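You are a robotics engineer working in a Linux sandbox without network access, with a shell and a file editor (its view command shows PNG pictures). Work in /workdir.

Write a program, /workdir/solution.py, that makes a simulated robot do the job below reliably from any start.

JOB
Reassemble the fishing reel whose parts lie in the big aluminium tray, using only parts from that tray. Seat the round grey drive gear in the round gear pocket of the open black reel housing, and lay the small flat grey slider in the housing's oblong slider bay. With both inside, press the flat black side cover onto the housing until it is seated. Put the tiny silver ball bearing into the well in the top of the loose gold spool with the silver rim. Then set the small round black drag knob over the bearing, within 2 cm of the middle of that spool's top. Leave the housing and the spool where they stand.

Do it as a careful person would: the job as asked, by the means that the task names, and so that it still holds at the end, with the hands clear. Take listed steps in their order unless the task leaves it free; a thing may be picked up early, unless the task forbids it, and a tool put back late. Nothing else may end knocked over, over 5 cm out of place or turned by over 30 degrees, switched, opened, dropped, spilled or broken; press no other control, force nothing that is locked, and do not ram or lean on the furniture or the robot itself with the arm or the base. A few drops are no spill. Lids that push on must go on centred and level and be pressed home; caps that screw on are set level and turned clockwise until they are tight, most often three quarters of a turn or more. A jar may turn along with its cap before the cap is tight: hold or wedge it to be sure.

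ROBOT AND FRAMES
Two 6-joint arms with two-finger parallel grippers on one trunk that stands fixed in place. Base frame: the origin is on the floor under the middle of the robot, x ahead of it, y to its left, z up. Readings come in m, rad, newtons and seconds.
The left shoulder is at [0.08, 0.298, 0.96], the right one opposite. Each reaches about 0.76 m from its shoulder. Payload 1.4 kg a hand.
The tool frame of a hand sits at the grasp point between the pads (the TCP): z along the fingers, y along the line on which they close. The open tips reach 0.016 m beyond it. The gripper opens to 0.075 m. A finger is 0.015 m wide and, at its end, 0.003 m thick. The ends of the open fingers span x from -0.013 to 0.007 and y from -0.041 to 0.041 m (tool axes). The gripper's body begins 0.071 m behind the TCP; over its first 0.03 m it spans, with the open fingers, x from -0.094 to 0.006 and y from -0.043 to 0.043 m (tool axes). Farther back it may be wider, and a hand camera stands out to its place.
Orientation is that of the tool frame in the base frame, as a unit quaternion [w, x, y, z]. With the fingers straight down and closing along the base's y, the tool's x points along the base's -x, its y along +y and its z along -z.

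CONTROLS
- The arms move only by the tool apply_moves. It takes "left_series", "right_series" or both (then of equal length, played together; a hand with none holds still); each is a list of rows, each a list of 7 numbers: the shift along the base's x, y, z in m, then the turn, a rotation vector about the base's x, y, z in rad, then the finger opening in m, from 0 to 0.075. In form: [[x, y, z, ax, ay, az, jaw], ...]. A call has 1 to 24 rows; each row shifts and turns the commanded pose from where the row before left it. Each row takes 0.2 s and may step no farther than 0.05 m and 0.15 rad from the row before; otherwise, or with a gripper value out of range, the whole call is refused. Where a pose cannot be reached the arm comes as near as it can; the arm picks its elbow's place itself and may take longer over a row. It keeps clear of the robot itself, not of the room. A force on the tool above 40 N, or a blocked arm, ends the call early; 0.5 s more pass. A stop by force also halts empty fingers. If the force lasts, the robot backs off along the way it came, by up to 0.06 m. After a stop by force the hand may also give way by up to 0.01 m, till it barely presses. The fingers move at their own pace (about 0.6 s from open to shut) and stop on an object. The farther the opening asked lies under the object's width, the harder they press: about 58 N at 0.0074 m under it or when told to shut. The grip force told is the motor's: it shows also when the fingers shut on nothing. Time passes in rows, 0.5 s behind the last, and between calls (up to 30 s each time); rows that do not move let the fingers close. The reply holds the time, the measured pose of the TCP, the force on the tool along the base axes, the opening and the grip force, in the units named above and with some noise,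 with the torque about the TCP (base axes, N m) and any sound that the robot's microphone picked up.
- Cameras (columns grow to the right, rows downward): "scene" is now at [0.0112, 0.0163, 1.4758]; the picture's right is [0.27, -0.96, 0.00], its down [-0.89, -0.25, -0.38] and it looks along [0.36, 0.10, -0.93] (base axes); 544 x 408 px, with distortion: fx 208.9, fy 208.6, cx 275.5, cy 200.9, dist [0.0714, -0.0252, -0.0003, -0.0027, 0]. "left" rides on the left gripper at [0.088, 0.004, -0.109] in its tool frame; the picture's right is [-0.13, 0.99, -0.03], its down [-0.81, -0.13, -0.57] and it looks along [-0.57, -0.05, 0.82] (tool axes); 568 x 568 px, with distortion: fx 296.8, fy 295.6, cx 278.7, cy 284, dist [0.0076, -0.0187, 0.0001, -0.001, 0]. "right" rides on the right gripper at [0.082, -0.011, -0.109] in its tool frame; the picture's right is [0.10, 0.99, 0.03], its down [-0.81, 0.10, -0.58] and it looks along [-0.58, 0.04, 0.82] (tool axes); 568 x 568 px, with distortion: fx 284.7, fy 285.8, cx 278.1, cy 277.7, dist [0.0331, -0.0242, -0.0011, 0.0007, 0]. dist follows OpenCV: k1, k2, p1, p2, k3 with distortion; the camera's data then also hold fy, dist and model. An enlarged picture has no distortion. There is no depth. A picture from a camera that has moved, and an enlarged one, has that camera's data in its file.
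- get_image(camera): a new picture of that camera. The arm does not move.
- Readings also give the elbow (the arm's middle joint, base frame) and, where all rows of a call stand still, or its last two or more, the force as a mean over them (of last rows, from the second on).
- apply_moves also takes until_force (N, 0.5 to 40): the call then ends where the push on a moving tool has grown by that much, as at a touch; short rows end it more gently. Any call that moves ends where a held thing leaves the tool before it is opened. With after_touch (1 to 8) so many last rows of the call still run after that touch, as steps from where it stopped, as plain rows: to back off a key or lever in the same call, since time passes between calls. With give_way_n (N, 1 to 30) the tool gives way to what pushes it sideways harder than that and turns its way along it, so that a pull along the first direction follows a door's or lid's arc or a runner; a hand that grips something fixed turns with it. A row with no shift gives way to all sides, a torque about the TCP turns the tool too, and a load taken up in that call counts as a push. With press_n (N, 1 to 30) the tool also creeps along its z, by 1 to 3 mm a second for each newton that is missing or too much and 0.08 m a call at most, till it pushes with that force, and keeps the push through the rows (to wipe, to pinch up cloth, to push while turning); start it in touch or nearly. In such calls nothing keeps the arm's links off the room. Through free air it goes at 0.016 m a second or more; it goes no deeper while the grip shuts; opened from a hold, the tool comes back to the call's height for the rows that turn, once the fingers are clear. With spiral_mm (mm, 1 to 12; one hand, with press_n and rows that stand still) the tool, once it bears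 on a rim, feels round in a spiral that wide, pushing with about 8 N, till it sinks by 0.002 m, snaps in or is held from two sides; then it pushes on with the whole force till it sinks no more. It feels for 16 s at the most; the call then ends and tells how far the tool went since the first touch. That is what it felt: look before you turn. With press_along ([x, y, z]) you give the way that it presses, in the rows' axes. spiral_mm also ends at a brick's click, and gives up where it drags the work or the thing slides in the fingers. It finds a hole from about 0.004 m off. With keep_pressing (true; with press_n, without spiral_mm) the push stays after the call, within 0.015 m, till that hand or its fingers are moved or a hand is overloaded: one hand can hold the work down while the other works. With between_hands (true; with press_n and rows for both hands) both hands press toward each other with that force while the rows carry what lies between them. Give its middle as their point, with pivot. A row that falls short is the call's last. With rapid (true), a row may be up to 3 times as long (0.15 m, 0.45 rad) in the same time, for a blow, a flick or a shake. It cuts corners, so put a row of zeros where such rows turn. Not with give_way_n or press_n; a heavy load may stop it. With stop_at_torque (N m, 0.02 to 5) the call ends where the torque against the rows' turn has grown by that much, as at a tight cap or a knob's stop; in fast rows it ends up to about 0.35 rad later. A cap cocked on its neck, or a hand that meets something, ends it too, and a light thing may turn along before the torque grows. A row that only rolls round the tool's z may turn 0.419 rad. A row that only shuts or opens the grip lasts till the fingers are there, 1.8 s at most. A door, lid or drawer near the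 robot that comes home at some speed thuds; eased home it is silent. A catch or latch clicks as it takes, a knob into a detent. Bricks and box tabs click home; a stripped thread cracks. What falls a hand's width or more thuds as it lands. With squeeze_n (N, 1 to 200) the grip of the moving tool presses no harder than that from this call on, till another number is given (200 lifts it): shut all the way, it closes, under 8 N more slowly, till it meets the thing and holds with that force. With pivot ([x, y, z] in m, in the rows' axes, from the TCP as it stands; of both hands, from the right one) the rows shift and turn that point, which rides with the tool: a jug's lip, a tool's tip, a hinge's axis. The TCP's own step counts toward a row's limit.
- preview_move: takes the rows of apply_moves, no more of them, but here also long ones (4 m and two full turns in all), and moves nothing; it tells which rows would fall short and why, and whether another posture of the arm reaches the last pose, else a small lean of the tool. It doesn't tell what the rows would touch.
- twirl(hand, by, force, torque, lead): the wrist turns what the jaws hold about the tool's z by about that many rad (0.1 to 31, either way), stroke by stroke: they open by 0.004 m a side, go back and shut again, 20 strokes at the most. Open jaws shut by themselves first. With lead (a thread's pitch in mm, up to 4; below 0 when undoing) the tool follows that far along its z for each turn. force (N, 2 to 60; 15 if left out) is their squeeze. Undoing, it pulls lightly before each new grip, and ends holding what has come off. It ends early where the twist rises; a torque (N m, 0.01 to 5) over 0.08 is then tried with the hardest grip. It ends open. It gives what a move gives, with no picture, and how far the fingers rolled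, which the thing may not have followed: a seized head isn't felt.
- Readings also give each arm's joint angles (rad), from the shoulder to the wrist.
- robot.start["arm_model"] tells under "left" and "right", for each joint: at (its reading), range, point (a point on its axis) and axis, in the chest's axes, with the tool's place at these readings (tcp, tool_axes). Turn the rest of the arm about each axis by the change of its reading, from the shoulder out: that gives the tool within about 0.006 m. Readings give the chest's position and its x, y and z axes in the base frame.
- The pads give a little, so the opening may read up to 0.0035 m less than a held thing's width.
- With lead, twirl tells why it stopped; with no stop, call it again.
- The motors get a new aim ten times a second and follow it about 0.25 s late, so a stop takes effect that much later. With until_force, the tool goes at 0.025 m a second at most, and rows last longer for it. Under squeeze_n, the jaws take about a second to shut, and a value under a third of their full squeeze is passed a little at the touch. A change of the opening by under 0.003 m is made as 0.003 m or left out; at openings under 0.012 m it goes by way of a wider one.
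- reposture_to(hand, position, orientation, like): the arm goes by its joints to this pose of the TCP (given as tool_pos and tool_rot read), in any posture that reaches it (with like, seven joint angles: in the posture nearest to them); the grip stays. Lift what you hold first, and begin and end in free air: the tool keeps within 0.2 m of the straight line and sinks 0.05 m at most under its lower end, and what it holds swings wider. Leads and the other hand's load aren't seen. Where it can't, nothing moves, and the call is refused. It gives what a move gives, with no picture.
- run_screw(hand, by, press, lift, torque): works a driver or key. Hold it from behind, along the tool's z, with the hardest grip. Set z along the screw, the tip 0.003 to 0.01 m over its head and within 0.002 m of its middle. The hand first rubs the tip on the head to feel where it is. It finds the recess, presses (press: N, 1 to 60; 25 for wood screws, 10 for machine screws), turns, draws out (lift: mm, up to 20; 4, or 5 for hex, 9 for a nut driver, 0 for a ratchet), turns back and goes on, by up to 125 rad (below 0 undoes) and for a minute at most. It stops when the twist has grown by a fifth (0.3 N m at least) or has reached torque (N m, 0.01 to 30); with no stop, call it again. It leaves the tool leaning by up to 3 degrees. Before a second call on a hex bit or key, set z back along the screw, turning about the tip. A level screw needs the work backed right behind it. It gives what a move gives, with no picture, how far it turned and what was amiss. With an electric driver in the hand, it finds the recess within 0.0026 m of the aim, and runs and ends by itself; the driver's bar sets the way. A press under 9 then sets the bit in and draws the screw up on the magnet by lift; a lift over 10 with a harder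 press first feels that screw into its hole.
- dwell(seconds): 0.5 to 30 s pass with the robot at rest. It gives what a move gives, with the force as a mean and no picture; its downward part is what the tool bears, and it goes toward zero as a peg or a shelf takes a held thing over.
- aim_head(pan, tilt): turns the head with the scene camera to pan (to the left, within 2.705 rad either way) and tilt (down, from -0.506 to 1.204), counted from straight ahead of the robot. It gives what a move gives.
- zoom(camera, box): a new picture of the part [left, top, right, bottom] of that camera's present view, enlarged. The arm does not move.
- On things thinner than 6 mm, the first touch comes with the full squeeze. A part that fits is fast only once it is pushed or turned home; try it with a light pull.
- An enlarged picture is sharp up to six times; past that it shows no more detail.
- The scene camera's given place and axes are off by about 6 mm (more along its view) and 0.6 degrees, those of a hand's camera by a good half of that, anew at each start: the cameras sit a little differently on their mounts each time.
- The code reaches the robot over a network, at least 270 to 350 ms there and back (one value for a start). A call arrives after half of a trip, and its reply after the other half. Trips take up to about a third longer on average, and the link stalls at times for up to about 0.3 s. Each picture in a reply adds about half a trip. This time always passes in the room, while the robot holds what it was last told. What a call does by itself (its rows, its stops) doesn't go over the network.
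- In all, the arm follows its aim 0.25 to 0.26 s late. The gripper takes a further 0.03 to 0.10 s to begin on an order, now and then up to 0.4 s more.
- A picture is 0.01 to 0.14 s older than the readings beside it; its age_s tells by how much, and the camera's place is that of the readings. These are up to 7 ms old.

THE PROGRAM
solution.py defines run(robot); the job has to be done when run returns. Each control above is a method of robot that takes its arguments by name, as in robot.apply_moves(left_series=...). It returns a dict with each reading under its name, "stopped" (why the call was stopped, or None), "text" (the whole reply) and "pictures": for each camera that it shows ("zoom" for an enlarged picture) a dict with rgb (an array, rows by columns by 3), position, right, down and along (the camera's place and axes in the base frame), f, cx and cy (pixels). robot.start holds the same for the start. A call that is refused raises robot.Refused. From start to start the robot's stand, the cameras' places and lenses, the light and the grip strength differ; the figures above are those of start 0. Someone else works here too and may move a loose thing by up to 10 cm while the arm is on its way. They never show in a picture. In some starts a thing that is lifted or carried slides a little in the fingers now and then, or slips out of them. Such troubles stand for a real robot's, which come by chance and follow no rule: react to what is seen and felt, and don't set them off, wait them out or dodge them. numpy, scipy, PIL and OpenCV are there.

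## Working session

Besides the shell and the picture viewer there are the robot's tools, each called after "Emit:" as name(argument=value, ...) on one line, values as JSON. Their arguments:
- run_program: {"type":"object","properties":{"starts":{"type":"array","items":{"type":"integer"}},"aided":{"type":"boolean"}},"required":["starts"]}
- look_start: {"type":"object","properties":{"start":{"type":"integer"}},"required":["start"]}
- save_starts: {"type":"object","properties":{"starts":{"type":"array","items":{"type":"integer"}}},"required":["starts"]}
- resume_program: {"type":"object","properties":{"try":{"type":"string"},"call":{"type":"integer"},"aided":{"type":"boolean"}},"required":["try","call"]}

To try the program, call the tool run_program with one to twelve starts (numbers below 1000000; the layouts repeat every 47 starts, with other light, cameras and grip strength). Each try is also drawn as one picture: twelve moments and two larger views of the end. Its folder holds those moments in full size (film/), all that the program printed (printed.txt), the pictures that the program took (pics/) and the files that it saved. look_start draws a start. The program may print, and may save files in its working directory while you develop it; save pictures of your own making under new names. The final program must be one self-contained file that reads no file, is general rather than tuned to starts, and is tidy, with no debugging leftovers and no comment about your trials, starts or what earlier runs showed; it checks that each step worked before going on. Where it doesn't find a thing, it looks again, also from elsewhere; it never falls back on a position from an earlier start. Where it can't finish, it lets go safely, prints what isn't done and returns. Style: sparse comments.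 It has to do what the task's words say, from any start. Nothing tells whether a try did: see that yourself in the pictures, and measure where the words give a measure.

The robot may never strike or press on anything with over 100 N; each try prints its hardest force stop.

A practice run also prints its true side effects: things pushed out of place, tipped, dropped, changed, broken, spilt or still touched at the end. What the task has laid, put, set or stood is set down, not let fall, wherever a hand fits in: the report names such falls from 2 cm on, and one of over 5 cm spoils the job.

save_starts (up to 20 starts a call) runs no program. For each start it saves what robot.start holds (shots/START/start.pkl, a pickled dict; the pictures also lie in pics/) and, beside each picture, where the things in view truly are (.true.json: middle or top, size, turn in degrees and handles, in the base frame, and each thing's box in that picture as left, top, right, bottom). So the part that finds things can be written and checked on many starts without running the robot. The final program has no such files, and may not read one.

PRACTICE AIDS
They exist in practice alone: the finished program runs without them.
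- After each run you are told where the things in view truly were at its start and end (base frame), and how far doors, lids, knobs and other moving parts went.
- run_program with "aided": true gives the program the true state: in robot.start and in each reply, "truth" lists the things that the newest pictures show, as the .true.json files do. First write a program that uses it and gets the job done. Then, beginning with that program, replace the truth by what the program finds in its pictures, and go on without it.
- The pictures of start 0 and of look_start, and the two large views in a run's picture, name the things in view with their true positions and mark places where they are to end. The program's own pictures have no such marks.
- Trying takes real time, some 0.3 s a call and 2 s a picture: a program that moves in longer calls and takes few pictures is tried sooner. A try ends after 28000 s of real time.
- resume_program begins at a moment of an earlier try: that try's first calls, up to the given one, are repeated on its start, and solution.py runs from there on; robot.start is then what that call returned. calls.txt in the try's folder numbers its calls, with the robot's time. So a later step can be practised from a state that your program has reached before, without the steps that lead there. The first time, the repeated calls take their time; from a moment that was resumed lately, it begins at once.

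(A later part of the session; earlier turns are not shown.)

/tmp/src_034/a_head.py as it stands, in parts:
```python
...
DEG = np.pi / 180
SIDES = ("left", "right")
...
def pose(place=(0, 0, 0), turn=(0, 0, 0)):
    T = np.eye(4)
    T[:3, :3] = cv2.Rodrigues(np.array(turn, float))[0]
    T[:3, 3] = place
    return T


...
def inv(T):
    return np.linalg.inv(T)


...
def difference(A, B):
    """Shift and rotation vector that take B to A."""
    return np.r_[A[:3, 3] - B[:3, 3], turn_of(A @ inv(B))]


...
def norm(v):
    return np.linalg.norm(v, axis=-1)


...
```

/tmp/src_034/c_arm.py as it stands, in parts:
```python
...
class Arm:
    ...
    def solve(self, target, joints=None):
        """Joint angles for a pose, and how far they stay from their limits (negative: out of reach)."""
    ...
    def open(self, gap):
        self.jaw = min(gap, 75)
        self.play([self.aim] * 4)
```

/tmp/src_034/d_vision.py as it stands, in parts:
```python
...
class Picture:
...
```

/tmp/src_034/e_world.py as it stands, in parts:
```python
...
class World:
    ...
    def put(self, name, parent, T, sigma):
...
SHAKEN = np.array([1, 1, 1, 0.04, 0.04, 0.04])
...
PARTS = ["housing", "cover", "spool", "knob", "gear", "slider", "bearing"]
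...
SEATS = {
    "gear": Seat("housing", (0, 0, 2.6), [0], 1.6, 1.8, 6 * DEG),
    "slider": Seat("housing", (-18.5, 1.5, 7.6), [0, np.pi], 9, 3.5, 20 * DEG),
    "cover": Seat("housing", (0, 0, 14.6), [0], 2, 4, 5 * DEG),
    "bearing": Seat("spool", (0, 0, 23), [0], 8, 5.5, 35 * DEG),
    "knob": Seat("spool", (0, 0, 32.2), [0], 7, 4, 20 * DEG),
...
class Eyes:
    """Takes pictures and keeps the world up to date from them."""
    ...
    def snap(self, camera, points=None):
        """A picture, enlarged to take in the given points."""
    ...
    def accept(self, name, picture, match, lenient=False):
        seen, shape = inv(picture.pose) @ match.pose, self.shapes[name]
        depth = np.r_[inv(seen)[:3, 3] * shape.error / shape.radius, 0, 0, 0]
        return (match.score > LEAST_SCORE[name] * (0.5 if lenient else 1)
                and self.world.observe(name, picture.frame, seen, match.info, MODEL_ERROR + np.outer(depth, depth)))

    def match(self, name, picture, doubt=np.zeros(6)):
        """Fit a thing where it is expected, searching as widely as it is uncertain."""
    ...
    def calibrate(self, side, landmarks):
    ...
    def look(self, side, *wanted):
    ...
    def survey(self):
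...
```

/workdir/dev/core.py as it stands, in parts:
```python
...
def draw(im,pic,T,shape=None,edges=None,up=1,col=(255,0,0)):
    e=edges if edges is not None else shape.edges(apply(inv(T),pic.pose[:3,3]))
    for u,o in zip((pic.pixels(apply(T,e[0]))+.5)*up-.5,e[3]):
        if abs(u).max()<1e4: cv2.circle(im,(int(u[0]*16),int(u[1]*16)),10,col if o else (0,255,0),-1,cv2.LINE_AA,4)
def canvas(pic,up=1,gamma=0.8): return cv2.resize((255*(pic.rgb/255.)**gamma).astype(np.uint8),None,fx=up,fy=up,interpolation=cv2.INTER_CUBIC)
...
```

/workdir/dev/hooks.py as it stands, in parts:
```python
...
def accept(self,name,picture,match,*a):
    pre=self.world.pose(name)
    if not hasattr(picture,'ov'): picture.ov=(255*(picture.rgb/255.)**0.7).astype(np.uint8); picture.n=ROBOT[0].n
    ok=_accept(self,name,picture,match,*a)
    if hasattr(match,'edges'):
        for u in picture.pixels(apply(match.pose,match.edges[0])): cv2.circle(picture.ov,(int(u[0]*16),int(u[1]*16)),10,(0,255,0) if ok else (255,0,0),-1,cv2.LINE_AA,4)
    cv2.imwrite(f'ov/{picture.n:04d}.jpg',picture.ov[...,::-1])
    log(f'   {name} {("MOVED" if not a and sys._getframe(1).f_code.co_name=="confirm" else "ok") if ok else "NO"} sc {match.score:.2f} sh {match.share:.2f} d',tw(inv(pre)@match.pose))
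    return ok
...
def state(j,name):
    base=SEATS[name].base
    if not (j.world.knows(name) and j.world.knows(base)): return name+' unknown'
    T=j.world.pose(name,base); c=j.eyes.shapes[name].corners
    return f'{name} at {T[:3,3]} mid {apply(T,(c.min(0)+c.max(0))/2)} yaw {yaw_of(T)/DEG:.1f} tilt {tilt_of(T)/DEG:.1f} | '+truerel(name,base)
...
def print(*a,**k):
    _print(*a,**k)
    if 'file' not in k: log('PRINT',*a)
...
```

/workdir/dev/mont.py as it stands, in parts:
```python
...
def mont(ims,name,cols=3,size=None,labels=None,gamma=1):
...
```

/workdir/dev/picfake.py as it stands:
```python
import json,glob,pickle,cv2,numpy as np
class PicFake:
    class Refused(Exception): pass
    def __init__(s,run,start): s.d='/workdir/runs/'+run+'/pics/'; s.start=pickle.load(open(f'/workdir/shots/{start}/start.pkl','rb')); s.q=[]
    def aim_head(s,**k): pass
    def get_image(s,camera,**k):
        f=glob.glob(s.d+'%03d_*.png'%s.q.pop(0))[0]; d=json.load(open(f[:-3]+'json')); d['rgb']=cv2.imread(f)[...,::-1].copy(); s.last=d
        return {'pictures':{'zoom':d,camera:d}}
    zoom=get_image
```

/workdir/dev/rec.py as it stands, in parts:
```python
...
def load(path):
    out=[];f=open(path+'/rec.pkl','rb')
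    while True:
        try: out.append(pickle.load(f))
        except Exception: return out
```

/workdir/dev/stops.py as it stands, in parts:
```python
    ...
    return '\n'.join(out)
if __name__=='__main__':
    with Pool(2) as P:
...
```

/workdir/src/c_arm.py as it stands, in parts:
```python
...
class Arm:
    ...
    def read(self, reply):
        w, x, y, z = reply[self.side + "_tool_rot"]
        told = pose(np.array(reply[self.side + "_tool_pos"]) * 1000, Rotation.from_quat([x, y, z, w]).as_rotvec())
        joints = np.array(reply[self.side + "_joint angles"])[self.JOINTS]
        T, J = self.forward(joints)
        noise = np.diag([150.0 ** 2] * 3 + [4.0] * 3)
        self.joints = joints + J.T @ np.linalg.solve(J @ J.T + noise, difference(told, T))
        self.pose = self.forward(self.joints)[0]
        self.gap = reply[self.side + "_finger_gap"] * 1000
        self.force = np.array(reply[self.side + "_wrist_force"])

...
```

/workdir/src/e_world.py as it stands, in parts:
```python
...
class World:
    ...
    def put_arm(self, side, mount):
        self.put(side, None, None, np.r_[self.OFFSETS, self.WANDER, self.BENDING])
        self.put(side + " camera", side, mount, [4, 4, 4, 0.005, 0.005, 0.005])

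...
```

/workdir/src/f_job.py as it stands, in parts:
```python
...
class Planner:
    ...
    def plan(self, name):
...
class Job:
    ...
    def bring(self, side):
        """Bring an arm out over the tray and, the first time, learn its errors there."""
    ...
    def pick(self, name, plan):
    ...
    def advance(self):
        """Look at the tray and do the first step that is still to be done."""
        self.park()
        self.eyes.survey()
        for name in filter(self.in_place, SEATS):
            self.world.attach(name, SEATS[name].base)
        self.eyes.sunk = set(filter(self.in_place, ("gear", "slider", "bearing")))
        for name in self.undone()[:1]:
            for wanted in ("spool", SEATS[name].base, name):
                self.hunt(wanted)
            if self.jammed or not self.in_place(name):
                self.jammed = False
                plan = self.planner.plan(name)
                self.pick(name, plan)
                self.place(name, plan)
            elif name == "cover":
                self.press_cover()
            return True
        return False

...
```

View /workdir/m.png

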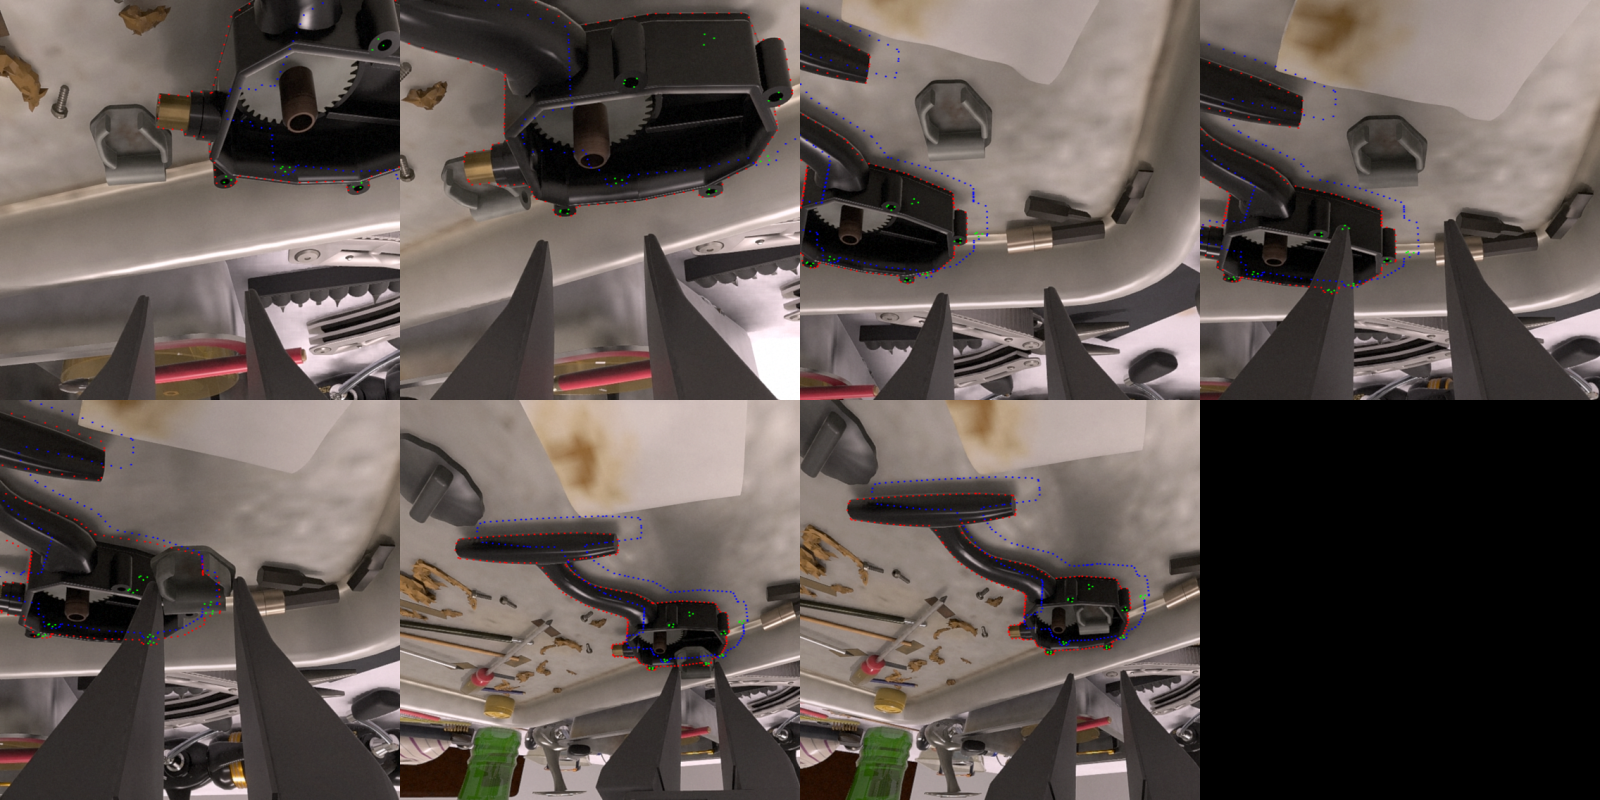

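```bash
cd /workdir && python3 - <<'E'
from dev.core import *
import dev.core as C
from picfake import PicFake
import inspect
oa=Eyes.accept; ims={}
def acc(self,name,picture,match,lenient=False):
    before=self.world.pose(name,picture.frame); r=oa(self,name,picture,match,lenient)
    d=difference(inv(picture.pose)@match.pose,before)
    print('  ',name,f'{match.score:.2f} sh {match.share:.2f}',r,'jump',d[:3],d[3:]/DEG)
    im=ims.setdefault(id(picture),(picture,canvas(picture)))[1]; draw(im,picture,match.pose,match.shape)
    return r
of=Eyes.find
f=PicFake('037_start320',320); j=Job(f); e,w=j.eyes,j.world
f.q=[8,9,10]; e.survey()
w.put('gear','housing',pose(SEATS['gear'].place),SHAKEN)
f.q=[75]; e.survey()
def setarm(n,side='left'):
    a=j.arms[side]; f.q=[n]; p=Picture(f.get_image(side)['pictures'][side]); a.pose=p.told@inv(e.mounts[side]); a.joints=a.solve(a.pose)[0]
print(j.planner.plan('slider')[:6])
j.arms['left'].gap=60; setarm(80); f.q=[80,81]; e.calibrate('left',PARTS[:4])
print(j.planner.plan('slider')[:6])
Eyes.accept=acc
Eyes.find=lambda s,n,p,T,r,t,sp: of(s,n,p,T,r*4/3,t,sp)
j.arms['left'].gap=26; setarm(84); f.q=[84]; print(e.look('left','slider'))
Eyes.find=of; Eyes.accept=oa
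f=PicFake('036_start78',78); j=Job(f); e,w=j.eyes,j.world
ns=sorted(int(x.split('/')[-1][:3]) for x in glob.glob(f.d+'*.png'))[3:]; print(ns[:10])
f.q=ns[:3]; e.survey(); Eyes.accept=acc; j.arms['right'].gap=60
for n in (ns[3],ns[5]):
    setarm(n,'right'); f.q=[n]; p=e.snap('right'); m=e.match('right',p); print(n,m.score,m.share); acc(e,'right',p,m) if m.share>0 else 0
mont([v[1] for v in ims.values()],'/workdir/m.png',3,520)
E
```

```text
(np.float64(9.999003880248159), 'right', np.float64(0.4188790204786391), np.float64(-0.28681943984167324), np.float64(-0.07844254076512103), 'tray')
(np.float64(10.461949951903199), 'right', np.float64(0.4188790204786391), np.float64(-0.28800731764754994), np.float64(0.443965132967034), 'tray')
   left 0.67 sh 0.28 True jump [0.07 0.06 0.27] [-0.23 -0.03  0.17]
   housing -0.13 sh 0.27 False jump [0.74 0.2  0.47] [0.17 0.03 0.07]
   slider 0.40 sh 0.53 False jump [ 21.2  -20.97 -11.57] [1.89 2.73 1.11]
   slider 0.37 sh 1.00 False jump [-18.39   4.42  -5.31] [ 1.65  2.58 -1.16]
['slider']
[7, 8, 9, 13, 17, 21, 22, 25, 27, 30]
13 0.50633615 0.3684210526315789
   right 0.51 sh 0.37 False jump [ 0.67 -0.51 -1.22] [ 0.82 -0.61  0.39]
21 0.88718885 0.3406432748538012
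   right 0.89 sh 0.34 True jump [ -1.63   0.12 -12.65] [-0.09 -0.1   0.22]
```

View /workdir/m.png

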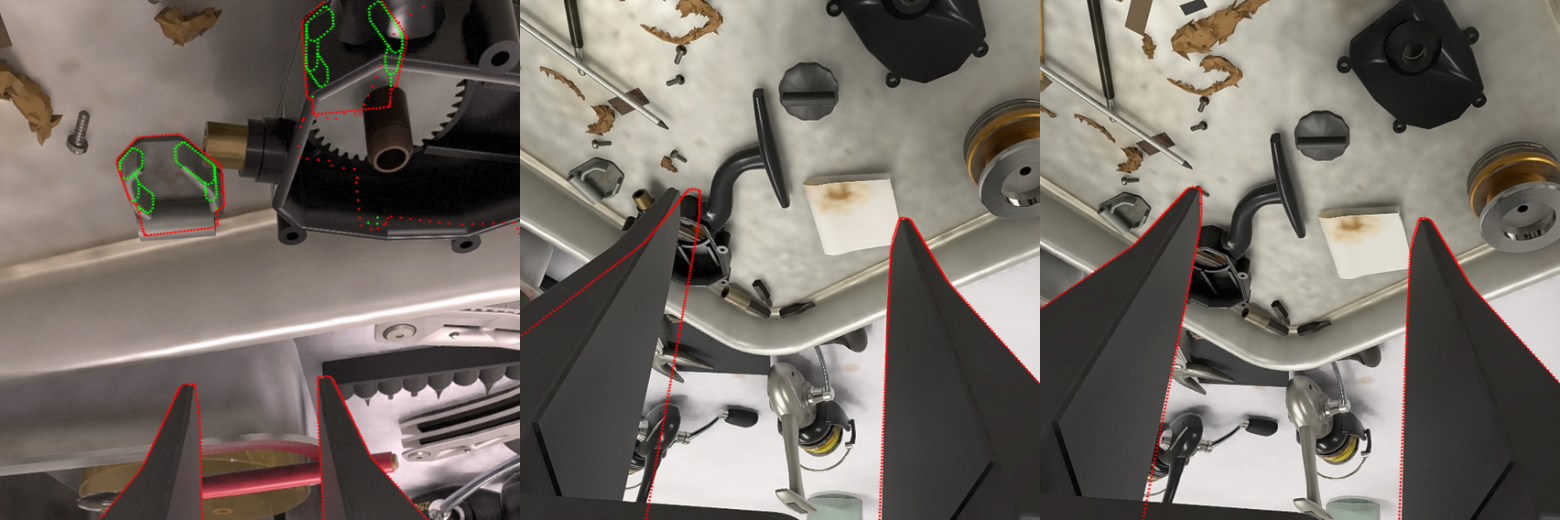

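```bash
cd /workdir && ls shots | wc -l; cat > dev/mounts.py <<'E'
import sys; sys.path.insert(0,'/workdir')
from dev.core import *
from multiprocessing import Pool
cv2.setNumThreads(1)
class R: pass
def one(d):
    r=R(); r.start=pickle.load(open(d,'rb')); j=Job(r); e,w=j.eyes,j.world; out=[]
    for side in SIDES:
        r.get_image=lambda camera:r.start
        w.put(side+' camera',side,e.mounts[side],[4,4,8,.005,.005,.005])
        p=e.snap(side); m=e.match(side,p); ok=e.accept(side,p,m); out.append((d.split('/')[-2],side,ok,m.score,w.state[w.slots[side+' camera']][:3].copy()))
    return out
if __name__=='__main__':
    with Pool(2) as P: res=sum(P.map(one,sorted(glob.glob('/workdir/shots/*/start.pkl'))),[])
    X=np.array([r[4] for r in res if r[2]]); print(len(res),len(X),X.mean(0),X.std(0)); print(np.sort(X[:,2])); print(np.sort(X[:,0])[[0,1,-2,-1]],np.sort(X[:,1])[[0,1,-2,-1]])
    for r in res:
        if not r[2] or abs(r[4][2])>9: print(r)
E
export OMP_NUM_THREADS=1 OPENBLAS_NUM_THREADS=1; python3 dev/mounts.py
```

```text
52
104 104 [ 0.52  0.12 -0.8 ] [2.19 2.43 4.61]
[-12.55 -11.84  -9.21  -8.92  -8.46  -8.26  -7.86  -7.64  -6.83  -6.81  -6.5   -6.5   -6.05  -6.04  -5.89  -5.46  -5.21  -5.12  -5.09  -4.9   -4.84  -4.73  -4.72  -4.71  -3.82  -3.6   -3.59  -3.5
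  -3.33  -3.15  -3.12  -3.05  -2.94  -2.83  -2.5   -2.48  -2.46  -2.37  -2.32  -2.29  -2.25  -2.2   -1.87  -1.87  -1.81  -1.78  -1.69  -1.62  -1.48  -1.4   -0.95  -0.91  -0.91  -0.71  -0.63  -0.61
  -0.26  -0.23  -0.03  -0.03   0.06   0.22   0.22   0.3    0.35   0.49   0.58   0.59   0.68   1.     1.05   1.11   1.42   1.55   1.62   1.95   1.98   2.1    2.12   2.16   2.31   2.8    2.9    3.71
   3.78   3.79   3.93   4.39   4.46   4.68   4.71   4.93   5.3    5.31   5.31   5.54   5.57   5.97   6.03   6.47   6.74   9.03   9.17  13.02]
[-4.53 -4.4   5.86  6.18] [-6.92 -5.86  6.34  6.59]
('10', 'left', True, np.float32(0.81629854), array([-4.4 ,  1.47,  9.17]))
('18', 'right', True, np.float32(0.8538107), array([ -3.19,   1.45, -12.55]))
('28', 'left', True, np.float32(0.86261714), array([ -0.22,  -1.24, -11.84]))
('42', 'left', True, np.float32(0.9132883), array([-2.4 ,  1.34,  9.03]))
('78', 'right', True, np.float32(0.8266429), array([ 1.77,  0.07, 13.02]))
('8', 'right', True, np.float32(0.84893626), array([ 3.19,  3.5 , -9.21]))
```

```bash
cd /workdir && python3 - <<'E'
from dev.ed import *
sub('e','[4, 4, 4, 0.005, 0.005, 0.005]','[4, 4, 8, 0.005, 0.005, 0.005]')
sub('f','''                plan = self.planner.plan(name)
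                self.pick(name, plan)
''','''                plan = self.planner.plan(name)
                if plan.side not in self.eyes.calibrated:  # its errors change what the arm can reach
                    self.bring(plan.side)
                    plan = self.planner.plan(name)
                self.pick(name, plan)
''')
E
cat > dev/calibs.py <<'E'
import sys; sys.path.insert(0,'/workdir')
from dev.core import *
from multiprocessing import Pool
from picfake import PicFake
cv2.setNumThreads(1)
class Rb: pass
def test(start,side,pic,gap,tag):
    out=[]
    for sz in (4,8):
        r=Rb(); r.start=start; j=Job(r); e,w=j.eyes,j.world; j.arms[side].gap=gap
        r.get_image=lambda camera:{'pictures':{camera:pic}}
        a=j.arms[side]; a.joints=a.solve(Picture(pic).told@inv(e.mounts[side]))[0]
        w.put(side+' camera',side,e.mounts[side],[4,4,sz,.005,.005,.005])
        p=e.snap(side); m=e.match(side,p); ok=e.accept(side,p,m); out+=[ok,round(float(m.score),2),w.state[w.slots[side+' camera']][:3].copy()]
    return (tag,side,*out)
def one(d):
    try: R=load(d)
    except Exception: return []
    return [test(R[0][2],k['camera'],R[i-1][2]['pictures']['zoom'],R[i-2][2][k['camera']+'_finger_gap']*1000,d[14:]) for i,(n,k,r) in enumerate(R) if n=='get_image' and k['camera'] in SIDES and R[i-1][0]=='zoom']
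if __name__=='__main__':
    f=PicFake('036_start78',78); f.q=[13]; print(test(f.start,'right',f.get_image('right')['pictures']['right'],60,'78'))
    with Pool(2) as P: res=sum(P.map(one,sorted(glob.glob('/workdir/runs/03[0235]*')+glob.glob('/workdir/runs/02[89]*'))),[])
    print(len(res),sum(r[2] for r in res),sum(r[5] for r in res),np.sort([r[6] for r in res])[:8])
    for r in res:
        if not(r[2] and r[5]) or norm(r[4]-r[7])>0.6: print(r)
E
export OMP_NUM_THREADS=1 OPENBLAS_NUM_THREADS=1; time python3 dev/calibs.py
```

```text
('78', 'right', np.False_, 0.51, array([0., 0., 0.]), True, 0.77, array([ 1.69, -0.08, 12.73]))
131 131 131 [0.68 0.69 0.69 0.69 0.69 0.7  0.7  0.7 ]
real	2m2.300s
user	3m50.629s
sys	0m3.231s
```

```bash
cd /workdir && cat src/*.py > solution.py && python3 -m py_compile solution.py && awk 'length>120' solution.py; cp solution.py /tmp/solution_038.py; diff /tmp/solution_037.py solution.py
```

```text
622c622
<         self.put(side + " camera", side, mount, [4, 4, 4, 0.005, 0.005, 0.005])
---
>         self.put(side + " camera", side, mount, [4, 4, 8, 0.005, 0.005, 0.005])
1420a1421,1423
>                 if plan.side not in self.eyes.calibrated:  # its errors change what the arm can reach
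>                     self.bring(plan.side)
>                     plan = self.planner.plan(name)
```

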